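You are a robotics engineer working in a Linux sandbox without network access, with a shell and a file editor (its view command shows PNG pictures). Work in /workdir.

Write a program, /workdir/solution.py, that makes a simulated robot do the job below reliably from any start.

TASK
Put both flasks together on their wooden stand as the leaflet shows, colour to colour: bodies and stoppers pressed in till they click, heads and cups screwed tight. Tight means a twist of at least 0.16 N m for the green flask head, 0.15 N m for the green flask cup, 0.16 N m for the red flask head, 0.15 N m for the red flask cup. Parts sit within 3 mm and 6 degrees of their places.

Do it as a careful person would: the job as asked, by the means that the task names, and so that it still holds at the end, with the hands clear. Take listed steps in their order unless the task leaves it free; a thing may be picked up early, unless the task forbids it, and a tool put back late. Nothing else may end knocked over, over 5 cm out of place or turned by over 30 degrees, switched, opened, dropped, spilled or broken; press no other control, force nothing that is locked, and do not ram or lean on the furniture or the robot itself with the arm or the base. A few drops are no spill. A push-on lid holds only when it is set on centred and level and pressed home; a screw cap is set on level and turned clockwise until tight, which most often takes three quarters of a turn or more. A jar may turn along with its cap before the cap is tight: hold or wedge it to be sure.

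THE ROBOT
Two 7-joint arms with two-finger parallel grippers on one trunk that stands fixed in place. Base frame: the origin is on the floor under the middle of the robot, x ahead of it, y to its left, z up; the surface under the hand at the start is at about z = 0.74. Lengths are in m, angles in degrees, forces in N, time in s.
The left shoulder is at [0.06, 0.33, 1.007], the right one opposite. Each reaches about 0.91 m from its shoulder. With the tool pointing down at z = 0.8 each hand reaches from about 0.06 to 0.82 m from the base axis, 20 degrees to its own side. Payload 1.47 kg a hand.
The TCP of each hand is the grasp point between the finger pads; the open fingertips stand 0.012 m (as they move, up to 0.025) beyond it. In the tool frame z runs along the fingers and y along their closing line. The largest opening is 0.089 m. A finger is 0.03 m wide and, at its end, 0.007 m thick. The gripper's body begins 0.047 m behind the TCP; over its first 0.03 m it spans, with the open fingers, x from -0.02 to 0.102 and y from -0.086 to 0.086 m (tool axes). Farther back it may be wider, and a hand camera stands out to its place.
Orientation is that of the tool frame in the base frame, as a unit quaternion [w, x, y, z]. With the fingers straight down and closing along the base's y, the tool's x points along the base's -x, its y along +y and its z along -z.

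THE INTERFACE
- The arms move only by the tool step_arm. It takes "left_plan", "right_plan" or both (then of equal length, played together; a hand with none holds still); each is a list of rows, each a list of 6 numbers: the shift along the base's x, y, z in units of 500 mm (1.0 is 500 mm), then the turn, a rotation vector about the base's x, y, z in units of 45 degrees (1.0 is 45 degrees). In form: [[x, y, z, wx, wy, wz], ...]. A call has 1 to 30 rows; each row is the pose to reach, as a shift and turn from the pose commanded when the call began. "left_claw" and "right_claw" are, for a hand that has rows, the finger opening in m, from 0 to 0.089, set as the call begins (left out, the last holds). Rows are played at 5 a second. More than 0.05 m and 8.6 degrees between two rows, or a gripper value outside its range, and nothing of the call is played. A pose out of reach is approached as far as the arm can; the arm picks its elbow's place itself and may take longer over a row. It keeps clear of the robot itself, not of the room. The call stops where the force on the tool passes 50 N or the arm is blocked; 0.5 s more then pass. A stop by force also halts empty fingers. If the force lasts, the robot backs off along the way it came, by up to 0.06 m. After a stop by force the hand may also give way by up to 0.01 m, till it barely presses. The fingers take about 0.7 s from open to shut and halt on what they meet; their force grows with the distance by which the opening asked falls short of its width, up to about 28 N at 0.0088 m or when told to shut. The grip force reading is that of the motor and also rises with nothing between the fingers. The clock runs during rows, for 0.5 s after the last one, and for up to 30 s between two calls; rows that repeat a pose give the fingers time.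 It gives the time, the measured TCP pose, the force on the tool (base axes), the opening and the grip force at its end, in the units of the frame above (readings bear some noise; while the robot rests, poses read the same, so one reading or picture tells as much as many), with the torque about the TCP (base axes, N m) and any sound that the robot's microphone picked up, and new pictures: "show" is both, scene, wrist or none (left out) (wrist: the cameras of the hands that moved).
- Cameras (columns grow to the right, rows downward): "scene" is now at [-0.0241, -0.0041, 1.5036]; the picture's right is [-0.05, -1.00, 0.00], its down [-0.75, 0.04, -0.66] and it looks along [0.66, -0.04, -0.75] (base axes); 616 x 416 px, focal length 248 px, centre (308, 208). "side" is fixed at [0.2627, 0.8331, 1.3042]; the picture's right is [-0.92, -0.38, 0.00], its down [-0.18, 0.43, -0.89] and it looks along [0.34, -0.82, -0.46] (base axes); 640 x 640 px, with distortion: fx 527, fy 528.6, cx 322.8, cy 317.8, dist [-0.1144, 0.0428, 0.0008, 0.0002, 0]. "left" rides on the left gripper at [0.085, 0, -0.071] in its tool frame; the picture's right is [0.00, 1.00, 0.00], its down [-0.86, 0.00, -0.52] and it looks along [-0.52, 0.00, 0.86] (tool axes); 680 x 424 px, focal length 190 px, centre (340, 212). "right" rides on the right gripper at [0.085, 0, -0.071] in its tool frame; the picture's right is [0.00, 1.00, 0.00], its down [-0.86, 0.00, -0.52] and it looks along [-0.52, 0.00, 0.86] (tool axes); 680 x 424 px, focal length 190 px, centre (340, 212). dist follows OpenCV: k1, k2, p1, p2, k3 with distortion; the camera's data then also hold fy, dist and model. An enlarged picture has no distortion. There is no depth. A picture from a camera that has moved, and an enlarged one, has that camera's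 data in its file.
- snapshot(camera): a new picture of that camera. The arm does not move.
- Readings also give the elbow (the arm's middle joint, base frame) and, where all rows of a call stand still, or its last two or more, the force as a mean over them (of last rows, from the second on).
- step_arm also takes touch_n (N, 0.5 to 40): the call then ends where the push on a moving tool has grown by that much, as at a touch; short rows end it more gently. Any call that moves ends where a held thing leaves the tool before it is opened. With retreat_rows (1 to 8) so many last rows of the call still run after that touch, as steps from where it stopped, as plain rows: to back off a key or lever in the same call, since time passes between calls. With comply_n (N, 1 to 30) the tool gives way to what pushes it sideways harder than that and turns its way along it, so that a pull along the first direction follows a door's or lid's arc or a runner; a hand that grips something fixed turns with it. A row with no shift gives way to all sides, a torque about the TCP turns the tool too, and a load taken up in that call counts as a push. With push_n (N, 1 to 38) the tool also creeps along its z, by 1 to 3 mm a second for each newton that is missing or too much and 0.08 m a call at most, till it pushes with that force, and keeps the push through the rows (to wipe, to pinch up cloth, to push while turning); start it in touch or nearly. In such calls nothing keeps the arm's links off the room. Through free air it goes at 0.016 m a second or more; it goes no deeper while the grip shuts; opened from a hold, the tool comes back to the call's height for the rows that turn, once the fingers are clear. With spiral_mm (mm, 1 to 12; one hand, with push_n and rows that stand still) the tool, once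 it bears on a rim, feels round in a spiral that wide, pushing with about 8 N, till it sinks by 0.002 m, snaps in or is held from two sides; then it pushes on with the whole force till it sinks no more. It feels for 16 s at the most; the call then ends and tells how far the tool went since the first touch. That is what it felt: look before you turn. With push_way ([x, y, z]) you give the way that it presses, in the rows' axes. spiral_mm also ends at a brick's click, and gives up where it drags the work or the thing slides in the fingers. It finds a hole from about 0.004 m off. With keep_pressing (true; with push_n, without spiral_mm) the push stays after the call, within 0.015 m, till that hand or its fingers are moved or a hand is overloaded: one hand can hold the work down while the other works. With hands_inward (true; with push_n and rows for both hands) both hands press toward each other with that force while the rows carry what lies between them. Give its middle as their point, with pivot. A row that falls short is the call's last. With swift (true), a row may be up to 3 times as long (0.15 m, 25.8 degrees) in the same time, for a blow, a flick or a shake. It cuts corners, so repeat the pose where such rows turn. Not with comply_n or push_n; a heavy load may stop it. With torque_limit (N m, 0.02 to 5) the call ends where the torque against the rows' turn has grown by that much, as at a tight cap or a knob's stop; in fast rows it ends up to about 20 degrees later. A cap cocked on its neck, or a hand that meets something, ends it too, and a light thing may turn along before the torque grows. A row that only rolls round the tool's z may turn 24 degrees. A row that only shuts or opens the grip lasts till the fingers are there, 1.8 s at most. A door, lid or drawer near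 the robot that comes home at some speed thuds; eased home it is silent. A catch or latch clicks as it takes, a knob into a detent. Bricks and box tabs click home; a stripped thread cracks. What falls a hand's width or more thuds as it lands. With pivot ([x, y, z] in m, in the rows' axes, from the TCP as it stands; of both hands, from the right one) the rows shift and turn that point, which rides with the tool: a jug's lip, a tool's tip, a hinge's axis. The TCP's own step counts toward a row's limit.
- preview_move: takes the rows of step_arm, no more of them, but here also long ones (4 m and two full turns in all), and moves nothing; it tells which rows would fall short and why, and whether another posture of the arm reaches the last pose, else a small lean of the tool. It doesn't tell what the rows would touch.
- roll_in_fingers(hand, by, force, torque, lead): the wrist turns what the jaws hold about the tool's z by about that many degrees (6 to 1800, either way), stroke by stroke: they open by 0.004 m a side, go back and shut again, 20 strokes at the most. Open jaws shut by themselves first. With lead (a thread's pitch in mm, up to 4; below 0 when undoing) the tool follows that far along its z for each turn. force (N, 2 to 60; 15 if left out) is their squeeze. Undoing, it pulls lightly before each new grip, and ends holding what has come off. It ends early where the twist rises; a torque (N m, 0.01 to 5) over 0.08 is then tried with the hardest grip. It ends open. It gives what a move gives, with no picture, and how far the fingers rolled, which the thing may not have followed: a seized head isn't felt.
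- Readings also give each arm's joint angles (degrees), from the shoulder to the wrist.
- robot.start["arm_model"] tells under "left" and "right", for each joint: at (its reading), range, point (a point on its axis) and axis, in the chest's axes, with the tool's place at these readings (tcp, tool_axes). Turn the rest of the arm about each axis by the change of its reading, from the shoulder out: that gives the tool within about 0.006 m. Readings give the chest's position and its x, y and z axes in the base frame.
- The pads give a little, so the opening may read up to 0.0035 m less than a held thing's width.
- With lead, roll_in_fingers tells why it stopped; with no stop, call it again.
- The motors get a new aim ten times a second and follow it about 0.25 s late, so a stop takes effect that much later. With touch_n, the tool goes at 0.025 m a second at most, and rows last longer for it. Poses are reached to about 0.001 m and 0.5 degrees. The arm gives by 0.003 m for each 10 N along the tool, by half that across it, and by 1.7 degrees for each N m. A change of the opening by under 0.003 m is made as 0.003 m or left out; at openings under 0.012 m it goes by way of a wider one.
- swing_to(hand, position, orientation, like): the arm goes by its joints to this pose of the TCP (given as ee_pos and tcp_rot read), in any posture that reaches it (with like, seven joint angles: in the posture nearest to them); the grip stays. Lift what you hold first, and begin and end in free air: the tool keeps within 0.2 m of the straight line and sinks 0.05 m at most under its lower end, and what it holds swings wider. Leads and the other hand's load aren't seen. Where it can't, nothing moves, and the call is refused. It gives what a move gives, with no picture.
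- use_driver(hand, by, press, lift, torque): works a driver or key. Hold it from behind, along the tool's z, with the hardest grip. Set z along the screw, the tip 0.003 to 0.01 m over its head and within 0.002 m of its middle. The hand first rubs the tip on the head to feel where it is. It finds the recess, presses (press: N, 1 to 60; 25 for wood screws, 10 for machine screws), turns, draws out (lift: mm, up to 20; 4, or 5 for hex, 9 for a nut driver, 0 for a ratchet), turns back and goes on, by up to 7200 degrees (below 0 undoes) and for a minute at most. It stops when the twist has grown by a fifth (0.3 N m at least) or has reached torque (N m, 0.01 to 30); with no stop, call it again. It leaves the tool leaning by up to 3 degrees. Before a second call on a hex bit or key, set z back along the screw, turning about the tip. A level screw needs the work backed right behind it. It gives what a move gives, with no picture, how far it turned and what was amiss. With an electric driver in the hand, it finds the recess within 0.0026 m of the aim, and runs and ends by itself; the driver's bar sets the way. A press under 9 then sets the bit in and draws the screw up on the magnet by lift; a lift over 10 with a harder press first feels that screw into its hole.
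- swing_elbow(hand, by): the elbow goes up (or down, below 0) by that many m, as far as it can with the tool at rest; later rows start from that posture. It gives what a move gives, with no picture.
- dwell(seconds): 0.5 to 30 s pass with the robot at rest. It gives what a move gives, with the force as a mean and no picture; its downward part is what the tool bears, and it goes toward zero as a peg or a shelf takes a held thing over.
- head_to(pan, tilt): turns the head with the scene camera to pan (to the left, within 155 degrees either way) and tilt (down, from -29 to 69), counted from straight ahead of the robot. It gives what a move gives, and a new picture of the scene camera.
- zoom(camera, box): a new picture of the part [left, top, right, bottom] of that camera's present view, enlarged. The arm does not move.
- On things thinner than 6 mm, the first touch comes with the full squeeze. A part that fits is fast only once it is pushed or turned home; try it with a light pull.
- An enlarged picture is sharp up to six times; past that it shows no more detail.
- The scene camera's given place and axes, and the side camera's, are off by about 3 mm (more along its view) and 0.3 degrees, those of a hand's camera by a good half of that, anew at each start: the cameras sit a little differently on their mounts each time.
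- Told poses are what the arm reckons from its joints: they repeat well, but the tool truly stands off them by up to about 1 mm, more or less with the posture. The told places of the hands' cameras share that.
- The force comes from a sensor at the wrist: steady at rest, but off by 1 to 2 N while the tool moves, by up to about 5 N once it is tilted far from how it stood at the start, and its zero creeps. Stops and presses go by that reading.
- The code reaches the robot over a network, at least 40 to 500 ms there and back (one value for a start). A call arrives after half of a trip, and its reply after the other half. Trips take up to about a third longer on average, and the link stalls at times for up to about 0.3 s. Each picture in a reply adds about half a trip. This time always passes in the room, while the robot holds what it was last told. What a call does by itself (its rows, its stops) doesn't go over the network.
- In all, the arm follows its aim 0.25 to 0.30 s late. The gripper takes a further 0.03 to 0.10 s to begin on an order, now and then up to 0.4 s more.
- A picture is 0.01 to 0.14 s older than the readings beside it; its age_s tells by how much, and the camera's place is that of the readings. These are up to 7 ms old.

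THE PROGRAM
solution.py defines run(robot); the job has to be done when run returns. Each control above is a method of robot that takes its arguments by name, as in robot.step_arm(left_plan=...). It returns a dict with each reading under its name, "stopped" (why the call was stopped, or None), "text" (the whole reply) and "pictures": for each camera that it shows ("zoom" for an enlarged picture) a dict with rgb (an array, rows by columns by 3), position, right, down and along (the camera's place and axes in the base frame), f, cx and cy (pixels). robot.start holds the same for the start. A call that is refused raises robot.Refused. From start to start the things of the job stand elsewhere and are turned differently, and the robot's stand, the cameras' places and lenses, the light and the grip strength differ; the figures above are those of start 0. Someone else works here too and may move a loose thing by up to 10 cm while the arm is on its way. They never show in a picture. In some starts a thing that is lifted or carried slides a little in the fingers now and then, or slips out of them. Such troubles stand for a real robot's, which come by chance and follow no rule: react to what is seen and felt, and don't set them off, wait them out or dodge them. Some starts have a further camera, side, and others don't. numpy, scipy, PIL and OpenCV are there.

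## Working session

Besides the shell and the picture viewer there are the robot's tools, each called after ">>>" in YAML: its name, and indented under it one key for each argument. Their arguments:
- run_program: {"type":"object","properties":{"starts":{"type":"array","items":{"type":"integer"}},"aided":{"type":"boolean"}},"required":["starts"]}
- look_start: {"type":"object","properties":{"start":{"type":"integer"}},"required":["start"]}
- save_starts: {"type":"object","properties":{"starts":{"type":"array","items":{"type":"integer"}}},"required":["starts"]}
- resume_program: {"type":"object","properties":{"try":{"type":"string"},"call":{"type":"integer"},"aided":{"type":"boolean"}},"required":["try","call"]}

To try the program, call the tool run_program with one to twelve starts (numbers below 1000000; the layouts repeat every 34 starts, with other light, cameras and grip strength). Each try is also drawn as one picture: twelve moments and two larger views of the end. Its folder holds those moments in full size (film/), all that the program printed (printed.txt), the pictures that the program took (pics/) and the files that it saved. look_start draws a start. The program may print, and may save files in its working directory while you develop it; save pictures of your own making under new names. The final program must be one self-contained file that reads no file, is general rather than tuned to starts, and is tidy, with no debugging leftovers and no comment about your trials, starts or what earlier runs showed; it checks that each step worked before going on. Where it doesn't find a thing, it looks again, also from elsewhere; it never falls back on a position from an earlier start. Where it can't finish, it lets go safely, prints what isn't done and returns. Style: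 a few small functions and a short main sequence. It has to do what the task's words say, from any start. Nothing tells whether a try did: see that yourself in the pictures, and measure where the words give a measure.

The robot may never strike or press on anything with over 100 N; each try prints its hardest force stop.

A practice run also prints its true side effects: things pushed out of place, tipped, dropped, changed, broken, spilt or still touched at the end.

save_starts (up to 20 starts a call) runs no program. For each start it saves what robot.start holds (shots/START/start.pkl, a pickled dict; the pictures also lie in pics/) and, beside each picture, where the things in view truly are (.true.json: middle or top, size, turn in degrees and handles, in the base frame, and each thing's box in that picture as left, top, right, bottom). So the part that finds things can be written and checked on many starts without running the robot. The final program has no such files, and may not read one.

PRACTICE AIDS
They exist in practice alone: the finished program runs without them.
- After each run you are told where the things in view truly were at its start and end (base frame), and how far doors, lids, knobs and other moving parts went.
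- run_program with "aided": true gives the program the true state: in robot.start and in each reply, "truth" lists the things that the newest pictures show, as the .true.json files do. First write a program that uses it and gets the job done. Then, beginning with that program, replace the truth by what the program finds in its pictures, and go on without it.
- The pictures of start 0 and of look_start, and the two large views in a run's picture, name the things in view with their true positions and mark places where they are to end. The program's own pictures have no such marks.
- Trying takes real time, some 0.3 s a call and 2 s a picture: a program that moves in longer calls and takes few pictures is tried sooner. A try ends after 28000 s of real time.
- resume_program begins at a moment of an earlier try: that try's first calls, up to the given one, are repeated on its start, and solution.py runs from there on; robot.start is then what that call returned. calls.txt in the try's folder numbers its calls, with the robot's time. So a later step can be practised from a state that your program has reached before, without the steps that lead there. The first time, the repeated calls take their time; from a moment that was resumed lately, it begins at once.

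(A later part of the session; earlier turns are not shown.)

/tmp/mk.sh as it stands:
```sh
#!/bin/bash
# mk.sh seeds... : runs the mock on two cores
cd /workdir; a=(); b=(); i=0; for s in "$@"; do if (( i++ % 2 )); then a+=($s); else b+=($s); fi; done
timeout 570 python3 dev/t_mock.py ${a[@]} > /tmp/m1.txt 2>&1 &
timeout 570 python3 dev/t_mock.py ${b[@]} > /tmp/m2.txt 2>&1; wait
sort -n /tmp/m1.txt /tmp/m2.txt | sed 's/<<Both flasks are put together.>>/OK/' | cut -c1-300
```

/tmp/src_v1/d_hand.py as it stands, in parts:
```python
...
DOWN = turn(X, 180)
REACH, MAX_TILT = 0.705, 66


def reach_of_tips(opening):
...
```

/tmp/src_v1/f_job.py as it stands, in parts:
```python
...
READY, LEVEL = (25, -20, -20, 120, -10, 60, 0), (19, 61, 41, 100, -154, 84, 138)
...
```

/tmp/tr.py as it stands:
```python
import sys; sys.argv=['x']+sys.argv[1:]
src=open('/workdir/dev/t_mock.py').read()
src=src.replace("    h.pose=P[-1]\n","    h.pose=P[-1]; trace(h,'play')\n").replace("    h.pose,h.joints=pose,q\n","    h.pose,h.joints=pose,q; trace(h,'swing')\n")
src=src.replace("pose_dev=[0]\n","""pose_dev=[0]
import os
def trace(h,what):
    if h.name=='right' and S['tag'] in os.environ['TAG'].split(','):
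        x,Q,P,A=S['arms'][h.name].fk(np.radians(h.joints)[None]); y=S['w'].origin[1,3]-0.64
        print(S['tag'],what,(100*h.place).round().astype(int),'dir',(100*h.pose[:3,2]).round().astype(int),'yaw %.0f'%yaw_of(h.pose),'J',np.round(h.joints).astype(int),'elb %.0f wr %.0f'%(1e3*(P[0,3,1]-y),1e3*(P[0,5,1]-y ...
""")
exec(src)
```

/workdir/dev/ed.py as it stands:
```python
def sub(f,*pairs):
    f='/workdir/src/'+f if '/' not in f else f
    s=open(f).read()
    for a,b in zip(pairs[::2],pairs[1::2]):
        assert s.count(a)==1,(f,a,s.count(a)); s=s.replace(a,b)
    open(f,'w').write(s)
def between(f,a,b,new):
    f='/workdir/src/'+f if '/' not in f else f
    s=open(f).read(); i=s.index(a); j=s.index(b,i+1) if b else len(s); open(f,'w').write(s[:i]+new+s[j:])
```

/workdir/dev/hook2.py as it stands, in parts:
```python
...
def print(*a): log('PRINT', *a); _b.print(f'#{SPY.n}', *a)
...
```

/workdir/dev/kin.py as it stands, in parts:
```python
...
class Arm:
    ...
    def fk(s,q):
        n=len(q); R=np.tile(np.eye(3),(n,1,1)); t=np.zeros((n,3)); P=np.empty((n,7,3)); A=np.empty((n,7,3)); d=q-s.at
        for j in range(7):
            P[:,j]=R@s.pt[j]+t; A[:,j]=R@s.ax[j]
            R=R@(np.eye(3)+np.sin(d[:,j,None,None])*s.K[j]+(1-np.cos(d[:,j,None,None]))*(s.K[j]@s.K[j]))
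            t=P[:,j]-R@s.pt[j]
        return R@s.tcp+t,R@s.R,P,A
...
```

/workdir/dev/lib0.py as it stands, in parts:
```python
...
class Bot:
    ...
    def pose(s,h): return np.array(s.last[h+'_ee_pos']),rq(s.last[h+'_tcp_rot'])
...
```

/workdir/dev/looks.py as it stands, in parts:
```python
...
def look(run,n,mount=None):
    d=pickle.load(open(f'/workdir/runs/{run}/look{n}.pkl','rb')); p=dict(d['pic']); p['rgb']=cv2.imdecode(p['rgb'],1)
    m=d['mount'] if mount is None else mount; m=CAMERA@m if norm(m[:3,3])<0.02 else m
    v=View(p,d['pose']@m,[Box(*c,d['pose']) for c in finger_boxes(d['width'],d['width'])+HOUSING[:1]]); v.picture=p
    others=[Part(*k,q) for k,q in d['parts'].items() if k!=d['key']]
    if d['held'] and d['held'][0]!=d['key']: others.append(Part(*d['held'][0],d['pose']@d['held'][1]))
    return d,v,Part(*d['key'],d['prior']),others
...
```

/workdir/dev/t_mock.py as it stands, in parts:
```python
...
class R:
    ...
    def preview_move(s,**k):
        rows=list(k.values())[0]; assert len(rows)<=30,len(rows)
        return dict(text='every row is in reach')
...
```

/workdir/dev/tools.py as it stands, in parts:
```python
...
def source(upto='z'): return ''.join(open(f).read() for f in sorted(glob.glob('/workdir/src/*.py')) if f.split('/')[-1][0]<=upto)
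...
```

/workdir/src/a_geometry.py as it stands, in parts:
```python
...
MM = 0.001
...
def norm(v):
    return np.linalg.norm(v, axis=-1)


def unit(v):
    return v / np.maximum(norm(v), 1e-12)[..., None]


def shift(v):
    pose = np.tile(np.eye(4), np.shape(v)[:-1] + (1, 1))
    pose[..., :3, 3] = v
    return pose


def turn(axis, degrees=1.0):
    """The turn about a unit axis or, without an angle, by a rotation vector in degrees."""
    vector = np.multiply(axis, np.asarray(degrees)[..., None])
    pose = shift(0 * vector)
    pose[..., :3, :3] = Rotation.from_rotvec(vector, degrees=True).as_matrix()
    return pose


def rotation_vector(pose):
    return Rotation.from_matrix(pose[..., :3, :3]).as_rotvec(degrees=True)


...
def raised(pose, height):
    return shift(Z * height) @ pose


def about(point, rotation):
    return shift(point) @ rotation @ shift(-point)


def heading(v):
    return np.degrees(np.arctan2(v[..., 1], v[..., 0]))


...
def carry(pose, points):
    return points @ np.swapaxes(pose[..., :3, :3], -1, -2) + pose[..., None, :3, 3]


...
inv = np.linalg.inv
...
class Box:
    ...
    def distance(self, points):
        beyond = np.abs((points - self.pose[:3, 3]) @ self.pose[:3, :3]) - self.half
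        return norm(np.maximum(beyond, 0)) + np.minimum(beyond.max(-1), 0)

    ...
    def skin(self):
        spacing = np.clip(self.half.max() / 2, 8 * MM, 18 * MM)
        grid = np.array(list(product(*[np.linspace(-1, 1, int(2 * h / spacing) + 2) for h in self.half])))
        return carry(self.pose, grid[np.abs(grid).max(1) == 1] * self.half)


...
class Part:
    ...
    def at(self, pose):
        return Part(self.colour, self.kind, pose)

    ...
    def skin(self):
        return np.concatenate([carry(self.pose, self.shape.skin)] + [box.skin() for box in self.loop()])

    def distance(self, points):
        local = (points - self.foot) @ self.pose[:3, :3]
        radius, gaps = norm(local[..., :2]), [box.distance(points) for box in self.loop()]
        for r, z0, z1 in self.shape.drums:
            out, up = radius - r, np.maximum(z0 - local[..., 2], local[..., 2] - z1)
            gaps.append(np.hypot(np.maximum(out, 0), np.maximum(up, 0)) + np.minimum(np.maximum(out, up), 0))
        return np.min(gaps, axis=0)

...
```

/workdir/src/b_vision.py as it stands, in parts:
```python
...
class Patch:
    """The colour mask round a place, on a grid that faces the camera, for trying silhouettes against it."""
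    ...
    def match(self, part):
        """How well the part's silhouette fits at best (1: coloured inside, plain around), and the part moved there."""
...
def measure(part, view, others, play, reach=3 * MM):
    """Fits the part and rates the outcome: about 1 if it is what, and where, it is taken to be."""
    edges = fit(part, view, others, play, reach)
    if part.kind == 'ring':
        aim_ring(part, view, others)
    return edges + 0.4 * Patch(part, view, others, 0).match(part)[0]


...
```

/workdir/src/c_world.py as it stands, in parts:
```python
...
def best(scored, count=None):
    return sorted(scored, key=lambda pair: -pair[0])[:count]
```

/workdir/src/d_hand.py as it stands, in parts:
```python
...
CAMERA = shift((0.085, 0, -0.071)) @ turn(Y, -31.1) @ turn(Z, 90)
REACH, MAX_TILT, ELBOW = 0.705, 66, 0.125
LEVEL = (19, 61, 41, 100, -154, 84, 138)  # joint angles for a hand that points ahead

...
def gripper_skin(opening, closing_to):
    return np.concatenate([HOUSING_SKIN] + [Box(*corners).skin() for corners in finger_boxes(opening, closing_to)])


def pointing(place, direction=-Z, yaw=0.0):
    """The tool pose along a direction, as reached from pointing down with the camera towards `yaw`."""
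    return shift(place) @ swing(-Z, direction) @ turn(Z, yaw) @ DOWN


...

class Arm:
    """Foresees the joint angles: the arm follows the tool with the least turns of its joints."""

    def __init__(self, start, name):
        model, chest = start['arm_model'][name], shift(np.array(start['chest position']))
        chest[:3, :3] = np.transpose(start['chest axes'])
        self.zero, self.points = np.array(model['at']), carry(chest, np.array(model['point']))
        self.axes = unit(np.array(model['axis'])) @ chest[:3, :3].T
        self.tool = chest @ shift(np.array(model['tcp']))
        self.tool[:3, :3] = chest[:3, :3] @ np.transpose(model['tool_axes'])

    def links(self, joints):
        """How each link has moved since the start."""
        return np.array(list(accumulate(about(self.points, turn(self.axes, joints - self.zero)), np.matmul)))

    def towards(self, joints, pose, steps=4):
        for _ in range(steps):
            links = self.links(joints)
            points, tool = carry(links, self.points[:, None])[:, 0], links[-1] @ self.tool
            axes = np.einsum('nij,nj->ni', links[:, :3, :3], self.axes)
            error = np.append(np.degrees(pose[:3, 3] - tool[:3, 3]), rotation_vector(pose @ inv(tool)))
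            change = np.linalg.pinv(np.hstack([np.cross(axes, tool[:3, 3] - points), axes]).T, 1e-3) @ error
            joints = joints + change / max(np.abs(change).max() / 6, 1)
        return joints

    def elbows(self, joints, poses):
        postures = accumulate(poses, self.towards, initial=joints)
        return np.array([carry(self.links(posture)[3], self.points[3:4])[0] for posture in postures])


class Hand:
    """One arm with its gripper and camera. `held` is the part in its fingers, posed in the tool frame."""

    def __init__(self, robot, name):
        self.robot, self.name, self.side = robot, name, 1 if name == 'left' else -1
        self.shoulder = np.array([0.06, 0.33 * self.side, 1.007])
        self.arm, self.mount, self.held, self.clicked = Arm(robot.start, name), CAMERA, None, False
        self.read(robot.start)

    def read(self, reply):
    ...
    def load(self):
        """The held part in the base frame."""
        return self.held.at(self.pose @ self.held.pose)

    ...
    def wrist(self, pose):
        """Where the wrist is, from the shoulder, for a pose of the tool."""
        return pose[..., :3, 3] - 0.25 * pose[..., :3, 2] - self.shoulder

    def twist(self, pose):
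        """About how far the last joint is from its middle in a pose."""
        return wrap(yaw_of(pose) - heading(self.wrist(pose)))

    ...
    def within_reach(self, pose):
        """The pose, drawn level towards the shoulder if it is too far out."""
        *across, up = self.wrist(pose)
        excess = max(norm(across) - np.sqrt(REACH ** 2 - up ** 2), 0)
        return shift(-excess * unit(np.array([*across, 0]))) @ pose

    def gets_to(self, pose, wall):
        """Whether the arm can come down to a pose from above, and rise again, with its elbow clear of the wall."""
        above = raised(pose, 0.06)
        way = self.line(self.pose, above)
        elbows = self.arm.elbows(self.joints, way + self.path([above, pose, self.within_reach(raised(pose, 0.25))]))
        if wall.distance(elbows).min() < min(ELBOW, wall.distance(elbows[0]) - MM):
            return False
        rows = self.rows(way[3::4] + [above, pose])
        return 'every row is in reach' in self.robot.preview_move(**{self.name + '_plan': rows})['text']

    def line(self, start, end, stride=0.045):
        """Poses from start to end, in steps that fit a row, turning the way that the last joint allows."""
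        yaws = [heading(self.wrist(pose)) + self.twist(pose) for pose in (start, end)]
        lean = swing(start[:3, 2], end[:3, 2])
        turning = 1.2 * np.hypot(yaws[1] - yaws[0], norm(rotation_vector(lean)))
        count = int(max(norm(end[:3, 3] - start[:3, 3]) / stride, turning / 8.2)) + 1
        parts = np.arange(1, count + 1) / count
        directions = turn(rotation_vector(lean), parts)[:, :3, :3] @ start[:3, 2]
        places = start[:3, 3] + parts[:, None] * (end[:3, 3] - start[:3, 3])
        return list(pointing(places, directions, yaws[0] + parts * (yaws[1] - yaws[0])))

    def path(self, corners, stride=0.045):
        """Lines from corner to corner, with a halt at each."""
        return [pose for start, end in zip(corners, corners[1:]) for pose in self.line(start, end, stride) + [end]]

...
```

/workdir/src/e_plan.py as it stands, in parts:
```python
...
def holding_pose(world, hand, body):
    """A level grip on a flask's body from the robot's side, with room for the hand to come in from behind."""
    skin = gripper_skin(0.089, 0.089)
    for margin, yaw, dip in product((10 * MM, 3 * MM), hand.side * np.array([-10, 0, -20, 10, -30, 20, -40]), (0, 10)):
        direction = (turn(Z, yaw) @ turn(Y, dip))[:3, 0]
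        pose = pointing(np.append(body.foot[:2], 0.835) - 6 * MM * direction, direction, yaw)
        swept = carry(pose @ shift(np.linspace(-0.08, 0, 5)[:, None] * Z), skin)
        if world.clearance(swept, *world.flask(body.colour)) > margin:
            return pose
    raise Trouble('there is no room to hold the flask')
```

```bash
cd /workdir; sed -i "s/if h.name=='right' and S\['tag'\]/if h.name in os.environ.get('H','right') and S['tag']/" /tmp/tr.py; (TAG=r-head,g-head python3 /tmp/tr.py 9 > /tmp/a.txt &  H=left TAG=g-cup,r-cup python3 /tmp/tr.py 3 > /tmp/b.txt; wait); cat /tmp/a.txt /tmp/b.txt | uniq | grep -v -- "-100\] yaw" | cut -c1-170
```

```text
g-head swing [ 50  -3 102] dir [98 17  0] yaw 10 J [ -13  -10   60  145 -133   54  159] elb 300 wr 480 
g-head play [52 11 84] dir [98 17  0] yaw 10 J [  16   53   45  121 -150   97  143] elb 357 wr 597 
g-head play [60 12 84] dir [98 17  0] yaw 10 J [  15   58   41  107 -155   86  140] elb 354 wr 608 
g-head play [52 11 84] dir [98 17  0] yaw 10 J [  16   53   45  121 -150   97  143] elb 357 wr 597 
g-head play [ 50  -3 102] dir [98 17  0] yaw 10 J [ -17  -12   64  145 -133   53  160] elb 305 wr 482 
r-head swing [ 50 -15 102] dir [98 17  0] yaw 10 J [ -13  -27   44  157 -155   44  181] elb 308 wr 388 
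r-head play [52 -1 84] dir [98 17  0] yaw 10 J [   2   43   44  140 -156   97  152] elb 293 wr 487 
r-head play [60  0 84] dir [98 17  0] yaw 10 J [   1   47   40  126 -162   87  149] elb 289 wr 497 
r-head play [52 -1 84] dir [98 17  0] yaw 10 J [   2   43   44  140 -156   97  152] elb 293 wr 487 
r-head play [ 50 -15 102] dir [98 17  0] yaw 10 J [ -16  -28   47  157 -155   44  183] elb 315 wr 391 
9 27s t589 swings 62 limit -8 r-headr; J3 -75 prepl; swing 53 r-cup; elbow 128 prep*; wrist 179 g-strainer; <<Both flasks are put together.>>
g-cup swing [ 50  12 102] dir [ 98 -17   0] yaw -10 J [ -13  -24   48  154 -149   45  176] elb 1003 wr 899 
g-cup play [57 -2 84] dir [ 98 -17   0] yaw -10 J [   3   48   43  129 -159   91  148] elb 1013 wr 798 
g-cup play [65 -3 84] dir [ 98 -17   0] yaw -10 J [   3   53   39  113 -163   80  145] elb 1011 wr 787 
g-cup play [57 -2 84] dir [ 98 -17   0] yaw -10 J [   3   48   43  129 -159   91  148] elb 1013 wr 798 
g-cup play [ 50  12 102] dir [ 98 -17   0] yaw -10 J [ -16  -25   51  154 -149   44  177] elb 995 wr 896 
r-cup swing [ 50   0 102] dir [ 98 -17   0] yaw -10 J [ -13   -3   63  141 -131   59  153] elb 1016 wr 807 
r-cup play [ 57 -14  84] dir [ 98 -17   0] yaw -10 J [  17   58   43  109 -153   89  139] elb 945 wr 687 
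r-cup play [ 65 -15  84] dir [ 98 -17   0] yaw -10 J [  18   64   40   92 -157   78  136] elb 941 wr 676 
r-cup play [ 57 -14  84] dir [ 98 -17   0] yaw -10 J [  17   58   43  109 -153   89  139] elb 945 wr 687 
r-cup play [ 50   0 102] dir [ 98 -17   0] yaw -10 J [ -17   -3   67  141 -131   59  153] elb 1014 wr 806 
3 59s t662 swings 66 limit -2 g-cupl*; J3 -67 r-cupl; swing 53 r-cup; elbow 233 prep*; wrist 192 g-ring; <<Both flasks are put together.>>
```

```bash
cd /workdir; cat > /tmp/ev.py <<'E'
import sys; sys.path.insert(0,'/workdir/dev')
from tools import *
exec(source())
from kin import Arm as Kin
st=pickle.load(open('/workdir/shots/0/start.pkl','rb'))
class R: start=st
H={n:Hand(R,n) for n in('left','right')}; K={n:Kin(st,n) for n in H}; skin=gripper_skin(.089,.089)
def ev(name,up_of,entry_of,seed):
    res=dict(lim=99,elb=999,z=9,x=0,rev=0,hand=9)
    for sx,sy,c,(yaw,dip) in product((.603,.653),(-.14,-.04,.01,.06,.16),(1,-1),((-10,0),(10,0),(-40,0),(-10,10))):
        foot=np.array([sx,sy+.06*c,0]); h=H['right' if foot[1]>0 else 'left']; k=K[h.name]; yaw*=h.side
        d=(turn(Z,yaw)@turn(Y,dip))[:3,0]; pose=pointing(np.append(foot[:2],.835)-.006*d,d,yaw); behind=pose@shift(-.08*Z)
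        up=up_of(h,foot,behind); entry=entry_of(h,foot,behind,up)
        home=pointing((0.33,max(0.42*h.side,sy-0.46),1.03))
        U=lambda p:h.arm.towards(np.array((0,-20,-h.side*heading(h.wrist(p)),120,0,60,h.side*h.twist(p))),p,80)
        qh,q0=U(home),U(up); q1=h.arm.towards(np.array(seed),entry,80)
        qs=list(accumulate(h.path([entry,behind,pose,behind,entry],0.02),h.arm.towards,initial=q1))
        sw=np.concatenate([np.linspace(qh,q0,15),np.linspace(q0,q1,15),np.linspace(qs[-1],q0,15)]); q=np.concatenate([sw,qs])
        x,Q,P,A=k.fk(np.radians(q)); pts=skin@Q[:45].transpose(0,2,1)+x[:45,None]
        res['lim']=min(res['lim'],np.minimum(q-np.degrees(k.lim[:,0]),np.degrees(k.lim[:,1])-q).min())
        if h.name=='right': res['elb']=min(res['elb'],1e3*(P[:,3,1].min()-sy+.64))
        res['z']=min(res['z'],pts[...,2].min()); res['x']=max(res['x'],pts[...,0].max()-sx); res['rev']=max(res['rev'],np.abs(qs[-1]-q1).max())
        oh=np.array([0.33,max(-0.42*h.side,sy-0.46),1.03]); res['hand']=min(res['hand'],norm(pts[...,:2]-oh[:2]).min())
    print(name,{k:round(float(v),3) for k,v in res.items()},flush=True)
mv=lambda pose,p:shift(p-pose[:3,3])@pose
ev('now',lambda h,f,b:pointing((.45,f[1]+.15*h.side,1.05)),lambda h,f,b,u:mv(b,u[:3,3]+(.05,0,-.03)),LEVEL)
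for dy,x,z in ((0.05,.55,1.02),(0,.55,1.02),(0.05,.55,1.0),(0.05,.58,1.02)):
    ev((dy,x,z),lambda h,f,b:pointing((x-.08,f[1]+dy*h.side,1.05)),lambda h,f,b,u:mv(b,np.array([x,u[1,3],z])),LEVEL)
ev('above',lambda h,f,b:pointing((b[0,3]-.05,b[1,3],1.05)),lambda h,f,b,u:raised(b,.185),LEVEL)
E
python3 /tmp/ev.py
```

```text
now {'lim': -39.698, 'elb': 142.975, 'z': 0.939, 'x': 0.034, 'rev': 6.839, 'hand': 0.231}
(0.05, 0.55, 1.02) {'lim': -34.586, 'elb': 148.903, 'z': 0.944, 'x': 0.089, 'rev': 4.822, 'hand': 0.131}
(0, 0.55, 1.02) {'lim': -34.69, 'elb': 139.789, 'z': 0.908, 'x': 0.137, 'rev': 2.518, 'hand': 0.094}
(0.05, 0.55, 1.0) {'lim': -34.474, 'elb': 148.903, 'z': 0.932, 'x': 0.091, 'rev': 4.357, 'hand': 0.129}
(0.05, 0.58, 1.02) {'lim': -34.712, 'elb': 141.327, 'z': 0.912, 'x': 0.181, 'rev': 2.931, 'hand': 0.145}
above {'lim': -34.738, 'elb': 140.25, 'z': 0.903, 'x': 0.147, 'rev': 5.204, 'hand': 0.077}
```

```bash
cd /workdir; python3 - <<'E'
s=open('/tmp/ev.py').read()
s=s.replace("        if h.name=='right': res['elb']","        m=np.minimum(q-np.degrees(k.lim[:,0]),np.degrees(k.lim[:,1])-q); i=np.unravel_index(m.argmin(),m.shape)\n        if V and (m.min()<5 or pts[...,2].min()<.96): print(sx,round(foot[1],2),h.name,yaw,dip,'lim %.0f'%m.min(),i[0],i[1]+1,q[i[0]].round(),'z %.3f'%pts[...,2].min(),pts[...,2].min(1).argmin(),q0.round(),q1.round())\n        if h.name=='right': res['elb']")
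s=s[:s.index("ev('now'")]
open('/tmp/ev0.py','w').write(s)
open('/tmp/ev1.py','w').write(s+"V=1\nev('now',lambda h,f,b:pointing((.45,f[1]+.15*h.side,1.05)),lambda h,f,b,u:mv(b,u[:3,3]+(.05,0,-.03)),LEVEL)\n")
E
python3 /tmp/ev1.py | sed 's/  */ /g;s/\. / /g' | cut -c1-200 | head -50
```

```text
0.603 -0.08 left -40 0 lim -30 78 7 [ -21 -19 47 154 -199 55 205.] z 0.962 30 [ -1 -3 34 106 1 76 33.] [ -17 -18 43 153 -199 55 204.]
0.603 -0.2 left 10 0 lim 37 65 5 [ 38 76 42 68 -138 96 126.] z 0.939 37 [ 3 19 51 87 -15 82 54.] [ 7 30 64 123 -117 100 132.]
0.603 -0.2 left -40 0 lim -11 61 5 [ 12 60 39 98 -186 58 150.] z 0.962 29 [ 3 19 51 87 -15 82 54.] [ -15 -1 56 139 -178 48 180.]
0.603 0.02 right 10 0 lim -5 82 7 [ -17 -27 51 155 -151 44 180.] z 0.962 29 [ -0 -9 25 112 4 76 24.] [ -13 -25 47 155 -151 45 177.]
0.603 0.02 right 40 0 lim -37 78 7 [ -24 -23 39 159 -210 61 212.] z 0.962 30 [ -0 -9 25 112 4 76 24.] [ -21 -22 36 159 -211 60 210.]
0.603 0.02 right 10 10 lim -5 78 7 [ -17 -29 47 149 -154 26 180.] z 0.977 30 [ -0 -9 25 112 4 76 24.] [ -13 -27 43 150 -152 27 176.]
0.603 -0.1 left 10 0 lim 33 29 7 [ -14 4 70 140 -111 79 142.] z 0.953 38 [ -1 0 37 103 -0 77 36.] [ -14 4 70 140 -111 79 142.]
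0.603 -0.1 left -40 0 lim -28 78 7 [ -21 -18 50 151 -195 54 203.] z 0.962 29 [ -1 0 37 103 -0 77 36.] [ -16 -16 45 151 -195 53 201.]
0.603 0.07 right 10 0 lim 4 82 7 [ -17 -21 58 150 -141 46 171.] z 0.962 30 [ -1 -4 33 107 2 76 31.] [ -13 -19 53 150 -141 48 168.]
0.603 0.07 right 40 0 lim -32 78 7 [ -21 -20 46 155 -200 56 207.] z 0.962 29 [ -1 -4 33 107 2 76 31.] [ -17 -19 42 154 -201 56 205.]
0.603 -0.05 left -10 0 lim 0 82 7 [ -17 -24 55 152 -145 45 175.] z 0.962 29 [ -1 -6 30 109 3 76 28.] [ -13 -22 51 153 -145 46 172.]
0.603 -0.05 left -40 0 lim -34 78 7 [ -22 -22 43 156 -204 58 209.] z 0.962 29 [ -1 -6 30 109 3 76 28.] [ -18 -20 39 156 -204 58 207.]
0.603 -0.05 left -10 10 lim 2 78 7 [ -18 -27 52 147 -145 26 173.] z 0.977 30 [ -1 -6 30 109 3 76 28.] [ -14 -25 48 147 -144 28 170.]
0.603 0.12 right -10 0 lim 35 29 7 [ -10 11 70 137 -112 85 140.] z 0.944 38 [ -2 3 40 100 -2 77 39.] [ -10 11 70 137 -112 85 140.]
0.603 0.12 right 40 0 lim -24 78 7 [ -20 -15 52 149 -192 52 199.] z 0.962 29 [ -2 3 40 100 -2 77 39.] [ -16 -14 48 149 -192 52 198.]
0.603 0.0 left -10 0 lim -9 82 7 [ -17 -29 49 157 -155 43 184.] z 0.962 29 [ -0 -11 23 114 4 76 21.] [ -13 -27 44 157 -155 44 181.]
0.603 0.0 left -40 0 lim -40 29 5 [ -22 -23 33 160 -215 63 212.] z 0.962 29 [ -0 -11 23 114 4 76 21.] [ -22 -23 33 160 -215 63 212.]
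0.603 0.0 left -10 10 lim -9 78 7 [ -17 -30 44 151 -159 26 184.] z 0.977 30 [ -0 -11 23 114 4 76 21.] [ -13 -29 40 151 -158 26 180.]
0.603 0.22 right -10 0 lim 36 65 5 [ 42 80 42 60 -139 94 123.] z 0.940 37 [ 5 23 52 82 -18 83 57.] [ 11 33 63 120 -119 102 130.]
0.603 0.22 right 40 0 lim -9 61 5 [ 14 62 39 94 -184 57 148.] z 0.962 30 [ 5 23 52 82 -18 83 57.] [ -14 3 57 136 -176 48 174.]
0.603 0.1 right -10 0 lim 33 29 7 [ -14 4 70 140 -111 79 142.] z 0.953 38 [ -1 0 37 103 -0 77 36.] [ -14 4 70 140 -111 79 142.]
0.603 0.1 right 40 0 lim -28 78 7 [ -21 -18 50 152 -195 54 203.] z 0.962 30 [ -1 0 37 103 -0 77 36.] [ -16 -16 45 151 -195 53 201.]
0.653 -0.08 left -40 0 lim -30 80 7 [ -21 -19 47 154 -199 55 205.] z 0.962 30 [ -1 -3 34 106 1 76 33.] [ -17 -18 43 153 -199 55 204.]
0.653 -0.2 left 10 0 lim 34 65 5 [ 39 81 41 55 -141 88 122.] z 0.939 37 [ 3 19 51 87 -15 82 54.] [ 7 30 64 123 -117 100 132.]
0.653 -0.2 left -40 0 lim -14 62 5 [ 13 64 38 86 -189 50 152.] z 0.962 30 [ 3 19 51 87 -15 82 54.] [ -15 -1 56 139 -178 48 180.]
0.653 0.02 right 10 0 lim -5 82 7 [ -17 -27 51 155 -151 44 180.] z 0.962 29 [ -0 -9 25 112 4 76 24.] [ -13 -25 47 155 -151 45 177.]
0.653 0.02 right 40 0 lim -37 80 7 [ -24 -23 39 159 -210 61 212.] z 0.962 30 [ -0 -9 25 112 4 76 24.] [ -21 -22 36 159 -211 60 210.]
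0.653 0.02 right 10 10 lim -5 80 7 [ -17 -29 47 149 -154 26 180.] z 0.977 29 [ -0 -9 25 112 4 76 24.] [ -13 -27 43 150 -152 27 176.]
0.653 -0.1 left 10 0 lim 33 29 7 [ -14 4 70 140 -111 79 142.] z 0.953 38 [ -1 0 37 103 -0 77 36.] [ -14 4 70 140 -111 79 142.]
0.653 -0.1 left -40 0 lim -28 80 7 [ -21 -18 49 151 -195 54 203.] z 0.962 29 [ -1 0 37 103 -0 77 36.] [ -16 -16 45 151 -195 53 201.]
0.653 0.07 right 10 0 lim 4 82 7 [ -17 -21 58 150 -141 46 171.] z 0.962 29 [ -1 -4 33 107 2 76 31.] [ -13 -19 53 150 -141 48 168.]
0.653 0.07 right 40 0 lim -32 80 7 [ -21 -20 46 155 -200 56 207.] z 0.962 29 [ -1 -4 33 107 2 76 31.] [ -17 -19 42 154 -201 56 205.]
0.653 -0.05 left -10 0 lim 1 82 7 [ -17 -24 55 152 -145 45 174.] z 0.962 29 [ -1 -6 30 109 3 76 28.] [ -13 -22 51 153 -145 46 172.]
0.653 -0.05 left -40 0 lim -34 80 7 [ -22 -22 43 156 -204 58 209.] z 0.962 29 [ -1 -6 30 109 3 76 28.] [ -18 -20 39 156 -204 58 207.]
0.653 -0.05 left -10 10 lim 2 80 7 [ -18 -27 52 147 -145 26 173.] z 0.977 29 [ -1 -6 30 109 3 76 28.] [ -14 -25 48 147 -144 28 170.]
0.653 0.12 right -10 0 lim 34 65 5 [ 26 69 41 82 -141 93 131.] z 0.944 38 [ -2 3 40 100 -2 77 39.] [ -10 11 70 137 -112 85 140.]
0.653 0.12 right 40 0 lim -24 80 7 [ -20 -15 52 149 -192 52 199.] z 0.962 30 [ -2 3 40 100 -2 77 39.] [ -16 -14 48 149 -192 52 198.]
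0.653 0.0 left -10 0 lim -9 82 7 [ -17 -29 48 157 -155 43 184.] z 0.962 29 [ -0 -11 23 114 4 76 21.] [ -13 -27 44 157 -155 44 181.]
0.653 0.0 left -40 0 lim -40 29 5 [ -22 -23 33 160 -215 63 212.] z 0.962 29 [ -0 -11 23 114 4 76 21.] [ -22 -23 33 160 -215 63 212.]
0.653 0.0 left -10 10 lim -9 80 7 [ -17 -30 44 151 -159 26 184.] z 0.977 29 [ -0 -11 23 114 4 76 21.] [ -13 -29 40 151 -158 26 180.]
0.653 0.22 right -10 0 lim 31 64 2 [ 43 87 42 44 -142 85 118.] z 0.940 37 [ 5 23 52 82 -18 83 57.] [ 11 33 63 120 -119 102 130.]
0.653 0.22 right 40 0 lim -13 62 5 [ 15 66 38 82 -188 49 151.] z 0.962 30 [ 5 23 52 82 -18 83 57.] [ -14 3 57 136 -176 48 174.]
0.653 0.1 right -10 0 lim 33 29 7 [ -14 4 70 140 -111 79 142.] z 0.953 38 [ -1 0 37 103 -0 77 36.] [ -14 4 70 140 -111 79 142.]
0.653 0.1 right 40 0 lim -28 80 7 [ -20 -18 49 152 -195 54 203.] z 0.962 29 [ -1 0 37 103 -0 77 36.] [ -16 -16 45 151 -195 53 201.]
now {'lim': -39.698, 'elb': 142.975, 'z': 0.939, 'x': 0.034, 'rev': 6.839, 'hand': 0.231}
```

```bash
cd /workdir; python3 - <<'E'
s=open('/tmp/ev0.py').read()
s=s.replace("((-10,0),(10,0),(-40,0),(-10,10))","YD").replace("yaw*=h.side","yaw=heading(foot-h.shoulder)+yaw*h.side").replace("product((.603,.653),(-.14,-.04,.01,.06,.16)","product((.603,.653),(-.14,-.04,.06,.16)")
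open('/tmp/ev0.py','w').write(s)
open('/tmp/ev1.py','w').write(s+"""V=0
for seed in eval(sys.argv[1]):
  for y in (10,20,30,45,60):
    YD=((y,0),)
    ev((seed,y),lambda h,f,b:pointing((.45,f[1]+.15*h.side,1.05)),lambda h,f,b,u:mv(b,u[:3,3]+(.05,0,-.03)),seed)
""")
E
python3 /tmp/ev1.py "[LEVEL,(40,10,0,150,-140,60,150)]" > /tmp/a.txt & python3 /tmp/ev1.py "[(20,10,20,150,-140,60,150),(20,30,20,130,-140,60,140)]" >/tmp/b.txt; wait; cat /tmp/a.txt /tmp/b.txt
```

```text
((19, 61, 41, 100, -154, 84, 138), 10) {'lim': -23.759, 'elb': 150.288, 'z': 0.962, 'x': 0.025, 'rev': 4.704, 'hand': 0.282}
((19, 61, 41, 100, -154, 84, 138), 20) {'lim': -10.486, 'elb': 150.288, 'z': 0.962, 'x': 0.005, 'rev': 5.013, 'hand': 0.281}
((19, 61, 41, 100, -154, 84, 138), 30) {'lim': 4.194, 'elb': 150.288, 'z': 0.962, 'x': 0.0, 'rev': 5.633, 'hand': 0.271}
((19, 61, 41, 100, -154, 84, 138), 45) {'lim': 22.734, 'elb': 150.288, 'z': 0.949, 'x': 0.0, 'rev': 6.787, 'hand': 0.25}
((19, 61, 41, 100, -154, 84, 138), 60) {'lim': -67.846, 'elb': 150.288, 'z': 0.923, 'x': 0.014, 'rev': 183.86, 'hand': 0.145}
((40, 10, 0, 150, -140, 60, 150), 10) {'lim': -2.709, 'elb': 143.044, 'z': 0.962, 'x': 0.02, 'rev': 0.381, 'hand': 0.265}
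((40, 10, 0, 150, -140, 60, 150), 20) {'lim': 3.274, 'elb': 149.665, 'z': 0.962, 'x': 0.0, 'rev': 0.266, 'hand': 0.258}
((40, 10, 0, 150, -140, 60, 150), 30) {'lim': 9.206, 'elb': 150.288, 'z': 0.962, 'x': 0.0, 'rev': 0.361, 'hand': 0.249}
((40, 10, 0, 150, -140, 60, 150), 45) {'lim': 18.006, 'elb': 150.288, 'z': 0.961, 'x': 0.0, 'rev': 0.472, 'hand': 0.231}
((40, 10, 0, 150, -140, 60, 150), 60) {'lim': 23.007, 'elb': 150.288, 'z': 0.934, 'x': 0.0, 'rev': 49.006, 'hand': 0.204}
((20, 10, 20, 150, -140, 60, 150), 10) {'lim': -7.628, 'elb': 150.288, 'z': 0.962, 'x': 0.021, 'rev': 1.193, 'hand': 0.273}
((20, 10, 20, 150, -140, 60, 150), 20) {'lim': 4.972, 'elb': 150.288, 'z': 0.962, 'x': 0.001, 'rev': 1.367, 'hand': 0.266}
((20, 10, 20, 150, -140, 60, 150), 30) {'lim': 14.176, 'elb': 150.288, 'z': 0.962, 'x': 0.0, 'rev': 1.669, 'hand': 0.256}
((20, 10, 20, 150, -140, 60, 150), 45) {'lim': 20.895, 'elb': 150.288, 'z': 0.962, 'x': 0.0, 'rev': 1.831, 'hand': 0.238}
((20, 10, 20, 150, -140, 60, 150), 60) {'lim': -67.361, 'elb': 150.288, 'z': 0.903, 'x': 0.078, 'rev': 182.221, 'hand': 0.173}
((20, 30, 20, 130, -140, 60, 140), 10) {'lim': -9.282, 'elb': 150.288, 'z': 0.962, 'x': 0.022, 'rev': 1.5, 'hand': 0.274}
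((20, 30, 20, 130, -140, 60, 140), 20) {'lim': 3.884, 'elb': 150.288, 'z': 0.962, 'x': 0.001, 'rev': 1.601, 'hand': 0.267}
((20, 30, 20, 130, -140, 60, 140), 30) {'lim': 14.548, 'elb': 150.288, 'z': 0.962, 'x': 0.0, 'rev': 1.879, 'hand': 0.257}
((20, 30, 20, 130, -140, 60, 140), 45) {'lim': 21.167, 'elb': 150.288, 'z': 0.962, 'x': 0.0, 'rev': 1.986, 'hand': 0.239}
((20, 30, 20, 130, -140, 60, 140), 60) {'lim': -67.378, 'elb': 150.288, 'z': 0.904, 'x': 0.074, 'rev': 182.26, 'hand': 0.172}
```

```bash
cd /workdir; python3 - <<'E'
import sys; sys.path.insert(0,'dev')
from ed import *
between('d_hand.py','class Arm:','class Hand:','''class Arm:
    """Foresees the joint angles: the arm follows the tool with the least turns of its joints."""

    def __init__(self, start, name):
        model, chest = start['arm_model'][name], shift(np.array(start['chest position']))
        chest[:3, :3] = np.transpose(start['chest axes'])
        self.zero, self.limits = np.array(model['at']), np.transpose(model['range'])
        self.points, self.axes = carry(chest, np.array(model['point'])), unit(model['axis'] @ chest[:3, :3].T)
        self.tool = chest @ shift(np.array(model['tcp']))
        self.tool[:3, :3] = chest[:3, :3] @ np.transpose(model['tool_axes'])

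    def layout(self, joints):
        """The places and the axes of the joints, and the pose of the tool."""
        links = np.array(list(accumulate(about(self.points, turn(self.axes, joints - self.zero)), np.matmul)))
        axes = np.einsum('nij,nj->ni', links[:, :3, :3], self.axes)
        return carry(links, self.points[:, None])[:, 0], axes, links[-1] @ self.tool

    def towards(self, joints, pose, steps=4):
        for _ in range(steps):
            points, axes, tool = self.layout(joints)
            error = np.append(np.degrees(pose[:3, 3] - tool[:3, 3]), rotation_vector(pose @ inv(tool)))
            change = np.linalg.pinv(np.hstack([np.cross(axes, tool[:3, 3] - points), axes]).T, 1e-3) @ error
            joints = joints + change / max(np.abs(change).max() / 6, 1)
        return joints

    def manages(self, joints, poses, wall):
        """Whether the arm goes through the poses with its joints in range and its elbow and wrist off the wall."""
        leeway = np.array([[*(wall.distance(self.layout(posture)[0][[3, 5]]) - BULK) / MM,
                            *(posture - self.limits[0] - 3), *(self.limits[1] - posture - 3)]
                           for posture in accumulate(poses, self.towards, initial=joints)])
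        return np.all(leeway > np.minimum(leeway[0] - 1, 0))


''')
between('d_hand.py','    def gets_to','    def line','''    def gets_to(self, pose, wall):
        """Whether the arm can come down to a pose from above and rise again, by its model and by the robot's word."""
        above = raised(pose, 0.06)
        way = self.line(self.pose, above)
        down_and_up = self.path([above, pose, self.within_reach(raised(pose, 0.25))])
        if not self.arm.manages(self.joints, way + down_and_up, wall):
            return False
        rows = self.rows(way[3::4] + [above, pose])
        return 'every row is in reach' in self.robot.preview_move(**{self.name + '_plan': rows})['text']

''')
sub('d_hand.py','REACH, MAX_TILT, ELBOW = 0.705, 66, 0.125\n','REACH, MAX_TILT = 0.705, 66\nBULK = (0.125, 0.1)  # the room that the elbow and the wrist need\n','(19, 61, 41, 100, -154, 84, 138)','(30, 10, 10, 150, -140, 60, 150)')
sub('e_plan.py','''    skin = gripper_skin(0.089, 0.089)
    for margin, yaw, dip in product((10 * MM, 3 * MM), hand.side * np.array([-10, 0, -20, 10, -30, 20, -40]), (0, 10)):
''','''    skin, yaws = gripper_skin(0.089, 0.089), heading(body.foot - hand.shoulder) + hand.side * np.array([30, 40, 20, 50])
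    for margin, yaw, dip in product((10 * MM, 3 * MM), yaws, (0, 10, 20)):
''')
open('/tmp/ev1.py','w').write(open('/tmp/ev0.py').read()+"""V=0
for y in (20,30,40,50):
  for dip in (0,10,20):
    YD=((y,dip),)
    ev((y,dip),lambda h,f,b:pointing((.45,f[1]+.15*h.side,1.05)),lambda h,f,b,u:mv(b,u[:3,3]+(.05,0,-.03)),LEVEL)
""")
E
python3 /tmp/ev1.py
```

```text
(20, 0) {'lim': 6.398, 'elb': 150.288, 'z': 0.962, 'x': 0.0, 'rev': 0.705, 'hand': 0.262}
(20, 10) {'lim': 10.895, 'elb': 149.232, 'z': 0.977, 'x': 0.001, 'rev': 0.619, 'hand': 0.268}
(20, 20) {'lim': 17.769, 'elb': 148.452, 'z': 0.994, 'x': 0.006, 'rev': 0.417, 'hand': 0.277}
(30, 0) {'lim': 11.749, 'elb': 150.288, 'z': 0.962, 'x': 0.0, 'rev': 0.903, 'hand': 0.253}
(30, 10) {'lim': 17.293, 'elb': 150.288, 'z': 0.977, 'x': 0.0, 'rev': 0.835, 'hand': 0.259}
(30, 20) {'lim': 25.265, 'elb': 150.288, 'z': 0.994, 'x': 0.0, 'rev': 0.664, 'hand': 0.268}
(40, 0) {'lim': 16.87, 'elb': 150.288, 'z': 0.962, 'x': 0.0, 'rev': 1.011, 'hand': 0.241}
(40, 10) {'lim': 22.581, 'elb': 150.288, 'z': 0.977, 'x': 0.0, 'rev': 1.022, 'hand': 0.248}
(40, 20) {'lim': 30.288, 'elb': 150.288, 'z': 0.994, 'x': 0.0, 'rev': 0.972, 'hand': 0.256}
(50, 0) {'lim': 21.718, 'elb': 150.288, 'z': 0.956, 'x': 0.0, 'rev': 1.068, 'hand': 0.227}
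(50, 10) {'lim': 27.122, 'elb': 150.288, 'z': 0.97, 'x': 0.0, 'rev': 1.083, 'hand': 0.232}
(50, 20) {'lim': 33.903, 'elb': 150.288, 'z': 0.982, 'x': 0.0, 'rev': 1.132, 'hand': 0.24}
```

```bash
cd /workdir; cat dev/looks.py dev/tools.py; cat dev/stats.py
```

```text
import sys,os; os.environ['OMP_NUM_THREADS']='1'
sys.path.insert(0,'/workdir/dev')
from tools import *
ns={}; exec(source('f'),ns); globals().update(ns)
def look(run,n,mount=None):
    d=pickle.load(open(f'/workdir/runs/{run}/look{n}.pkl','rb')); p=dict(d['pic']); p['rgb']=cv2.imdecode(p['rgb'],1)
    m=d['mount'] if mount is None else mount; m=CAMERA@m if norm(m[:3,3])<0.02 else m
    v=View(p,d['pose']@m,[Box(*c,d['pose']) for c in finger_boxes(d['width'],d['width'])+HOUSING[:1]]); v.picture=p
    others=[Part(*k,q) for k,q in d['parts'].items() if k!=d['key']]
    if d['held'] and d['held'][0]!=d['key']: others.append(Part(*d['held'][0],d['pose']@d['held'][1]))
    return d,v,Part(*d['key'],d['prior']),others
def numbers(run): return sorted(int(f.split('look')[-1][:-4]) for f in glob.glob(f'/workdir/runs/{run}/look*.pkl'))
def state(run,n=None):
    n=n or max(int(f.split('state')[-1][:-4]) for f in glob.glob(f'/workdir/runs/{run}/state*.pkl')); return pickle.load(open(f'/workdir/runs/{run}/state{n}.pkl','rb'))
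def sheet(items,cols=4,size=380,plain=False):
    ims=[]
    for run,n in items:
        d,v,p,o=look(run,n); s=p.at(d['seen'] if d['seen'] is not None else d['prior'])
        for parts in ([[]] if plain else [])+[[s]]:
            im=overlay(ns,v.picture,parts,v,o,crop=(s.middle,ns['size'](s)*1.25),size=size); cv2.putText(im,f'{run[-7:]} #{n}',(3,14),0,.5,(255,255,0),1); ims.append(im)
    ims+=[0*ims[0]]*(-len(ims)%cols); cv2.imwrite('/tmp/o.png',np.vstack([np.hstack(ims[i:i+cols]) for i in range(0,len(ims),cols)])[...,::-1])
if __name__=='__main__': sheet([(sys.argv[1],int(n)) for n in sys.argv[2:] if n!='-p'],plain='-p' in sys.argv)
import glob,pickle,time,sys
sys.path.insert(0,'/workdir/dev')
def source(upto='z'): return ''.join(open(f).read() for f in sorted(glob.glob('/workdir/src/*.py')) if f.split('/')[-1][0]<=upto)
import numpy as np, cv2
from rect import grid
np.set_printoptions(precision=1,suppress=True,linewidth=220,legacy='1.25')
def key(name): return ('green' if 'green' in name or 'small' in name else 'red'),name.split()[-1]
def truths(T):
    out={}
    for n,t in (T.items() if isinstance(T,dict) else [(t['name'],t) for t in T]):
        c=np.array(t['centre'])
        if n=='flask stand':
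            for col,sg in(('green',1),('red',-1)): out[col,'seat']=(c+[0,.06*sg,.0065],0,0)
        elif key(n)[1] in('boot','body','ring','strainer','head','stopper','cup'):
            if 'ring' in n: c=c-0.0085*np.array([np.cos(np.radians(t['yaw'])),np.sin(np.radians(t['yaw'])),0])
            out[key(n)]=(c,t['tilt'],t['yaw'])
    return out
def overlay(ns,pic,parts,view=None,others=(),crop=None,scale=1,size=340):
    v=view or ns['View'](pic); im=(255*(pic['rgb']/255.)**(1/1.4)).astype(np.uint8)
    if crop is not None:
        u=v.project(crop[0]); r=crop[1]*v.focal/((crop[0]-v.eye)@v.pose[:3,2]); scale=size/2/r; off=size/2-u*scale
        im=cv2.warpAffine(im,np.array([[scale,0,off[0]],[0,scale,off[1]]]),(size,size),flags=cv2.INTER_CUBIC)
    else: im=cv2.resize(im,None,fx=scale,fy=scale,interpolation=cv2.INTER_CUBIC); off=(scale-1)/2
    for p in parts:
        for u in ns['outline'](p,v,[o for o in list(parts)+list(others) if o is not p])[1]: cv2.circle(im,tuple(np.round((u*scale+off)*16).astype(int)),14,(0,255,255),-1,cv2.LINE_AA,4)
    return im
"""stats.py run-glob : ratings and errors of locate, by step and kind"""
import sys,re,glob,collections,numpy as np
np.set_printoptions(precision=1,suppress=True,linewidth=200)
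S=collections.defaultdict(list)
for f in sorted(glob.glob(f'/workdir/runs/{sys.argv[1]}/log.txt')):
    ctx=cur=''; run=f.split('/')[-2]
    for l in open(f):
        m=re.match(r'  (mount|pick|put_down|set_in|press|screw|check|aim_loop|search)\b(.*)',l)
        if m: ctx=m[1]; cur=m[2].split()[1] if ctx=='mount' else cur
        m=re.match(r'\s+#(\d+) locate (\w+) (\w+) ([-\d.]+) (.*)',l)
        if m:
            e=re.search(r'ERR \[([^\]]*)\]',m[5]); mv=re.search(r'moved \[([^\]]*)\]',m[5])
            S[ctx,m[3],'own' if m[3]==cur else 'for '+cur].append((float(m[4]),run[-7:].replace('start','s').lstrip('_')+'#'+m[1],np.array(e[1].split(),float) if e else None,np.array(mv[1].split(),float) if mv else None))
for k,v in sorted(S.items()):
    r=sorted(v,key=lambda x:x[0]); E=np.array([x[2] for x in v if x[2] is not None]).reshape(-1,3); M=np.array([x[3] for x in v if x[3] is not None]).reshape(-1,3)
    print(*k,len(v),'min %.2f %s med %.2f'%(r[0][0],r[0][1],r[len(r)//2][0]),*(['ERR xy %.1f z %.1f..%.1f'%(np.abs(E[:,:2]).max(),E[:,2].min(),E[:,2].max())] if len(E) else []),*(['moved xy %.1f z %.1f..%.1f'%(np.abs(M[:,:2]).max(),M[:,2].min(),M[:,2].max())] if len(M) else []))
```

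```bash
cd /workdir; /tmp/mk.sh 24 19 13 58 53 17 20 92
```

```text
13 45s t631 swings 64 limit 12 r-cupr; J3 -63 calibr; swing 53 r-cup; elbow 189 prep*; wrist 191 prep*; OK
17 57s t649 swings 65 limit 12 r-cupr; J3 -132 g-stopperl; swing 53 r-cup; elbow 131 prep*; wrist 191 r-cup*; OK
19 51s t669 swings 66 limit 16 r-headr; J3 -81 r-bodyr; swing 53 r-cup; elbow 162 g-cup; wrist 127 r-stopper; OK
20 44s t611 swings 63 limit -8 r-bodyr; J3 -104 r-bodyr; swing 53 r-cup; elbow 130 prep*; wrist 180 r-body; OK
24 38s t604 swings 63 limit 17 r-cupr; J3 -87 prepl; swing 53 r-cup; elbow 125 prep*; wrist 172 r-boot; OK
53 47s t624 swings 64 limit 16 r-headr; J3 -71 r-bodyr; swing 53 r-cup; elbow 162 r-body; wrist 131 r-stopper; OK
58 39s t604 swings 63 limit 17 r-cupr; J3 -87 prepl; swing 53 r-cup; elbow 125 prep*; wrist 154 g-strainer; OK
92 163s t679 swings 67 limit 17 r-cupr; J3 -148 g-strainerl; swing 53 r-cup; elbow 125 prep*; wrist 138 g-strainer; OK
```

```bash
cd /workdir; TAG=r-body python3 /tmp/tr.py 20 | uniq | cut -c1-170 & cat > /tmp/st.py <<'E'
import sys; sys.path.insert(0,'/workdir/dev')
import looks; from looks import *
class J:
    pass
def relocate(d,v,p,o,play,slack=8*MM):
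    matched=Patch(p,v,o,slack).match(p)[1]
    gs=(p.at(p.pose),MM),(p.at(p.pose),3*MM),(matched,3*MM)
    return best([(measure(g,v,o,play,r),g) for g,r in gs])[0]
def items(kind,pat='022_*'):
    for run in sorted(f.split('/')[-1] for f in glob.glob('/workdir/runs/'+pat)):
        for l in open(f'/workdir/runs/{run}/log.txt'):
            if ' locate ' in l and l.split()[3]==kind:
                n=int(l.split()[0][1:]); d=pickle.load(open(f'/workdir/runs/{run}/look{n}.pkl','rb'))
                yield run,n,d
if __name__=='__main__':
  for run,n,d in items('ring'):
    if d['play']==(3,3,2,2):
        d,v,p,o=look(run,n); r,s=relocate(d,v,p,o,d['play']); print(run[-7:],n,p.colour,'%.2f'%r,(s.middle-p.middle)*1e3,'t%.1f'%s.tilt)
E
python3 /tmp/st.py > /tmp/b.txt; wait; cat /tmp/b.txt
```

```text
r-body play [ 58 -25  87] dir [ 66   8 -75] yaw 56 J [ 16   9  -5 148   6 -19 -51] elb 273 wr 307 
r-body play [ 57 -26  86] dir [ 77  48 -43] yaw 66 J [-17  30   5 144 -46 -59 -31] elb 198 wr 186 
r-body play [ 57 -26  79] dir [ 77  48 -43] yaw 66 J [-15  45   4 140 -42 -66 -39] elb 189 wr 195 
r-body play [31 -3 87] dir [-25 -43 -87] yaw 60 J [ -92  -72  102   82 -132 -101  129] elb 531 wr 660 red body
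r-body play [29 -3 87] dir [ 25 -43 -87] yaw 120 J [ -66  -61  102  101 -149  -72   89] elb 510 wr 691 red body
r-body play [29 -3 84] dir [ 25 -43 -87] yaw 120 J [ -67  -63  104  101 -147  -69   90] elb 515 wr 691 red body
r-body play [29 -3 85] dir [ 25 -43 -87] yaw 120 J [ -67  -63  104  101 -147  -69   90] elb 514 wr 691 
r-body play [ 29  -3 102] dir [ 25 -43 -87] yaw 120 J [ -67  -52   92   87 -158  -89   86] elb 483 wr 688 
r-body swing [ 33 -40 103] dir [   0    0 -100] yaw 0 J [ -3 -41  -9 141  -6  80  -8] elb 249 wr 191 
20 36s t611 swings 63 limit -8 r-bodyr; J3 -104 r-bodyr; swing 53 r-cup; elbow 130 prep*; wrist 180 r-body; <<Both flasks are put together.>>
start13 200 green 0.75 [ 0.6 -1.8  0.7] t0.4
start13 218 red 0.95 [0.2 0.9 0.2] t0.0
start14 202 green 0.74 [ 0.7 -0.9  0.6] t0.3
start14 258 red 0.73 [0.1 0.1 0.6] t0.1
start17 216 green 0.73 [ 0.  -0.1  0.5] t0.2
start17 233 red 0.72 [0.5 0.7 1. ] t0.1
start19 209 green 0.78 [-0.6  0.6  0.2] t0.1
start19 227 red 0.76 [ 0.6 -0.8  0.3] t0.1
start24 204 green 0.74 [0.4 0.2 0.5] t0.2
start24 220 red 0.76 [ 0.4 -0.2  0.4] t0.0
start28 245 green 0.75 [0.4 0.6 0.8] t0.2
start28 247 green 0.76 [0.4 0.7 0.7] t0.2
start28 249 green 0.76 [0.5 0.7 0.6] t0.1
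start28 418 red 0.75 [-0.4 -0.5 -0.4] t0.2
start28 420 red 0.76 [-0.6 -0.7 -0.3] t0.2
start28 422 red 0.75 [-0.2 -0.6 -0.2] t0.2
_start3 199 green 0.76 [ 0.2  0.5 -0. ] t0.1
_start3 201 green 0.76 [ 0.3  0.3 -0.1] t0.2
_start3 234 red 0.90 [-0.3  0.4  0.2] t0.1
_start9 197 green 0.75 [ 0.1 -0.1  0.4] t0.2
_start9 214 red 0.74 [-0.1 -0.5  0.9] t0.2
```

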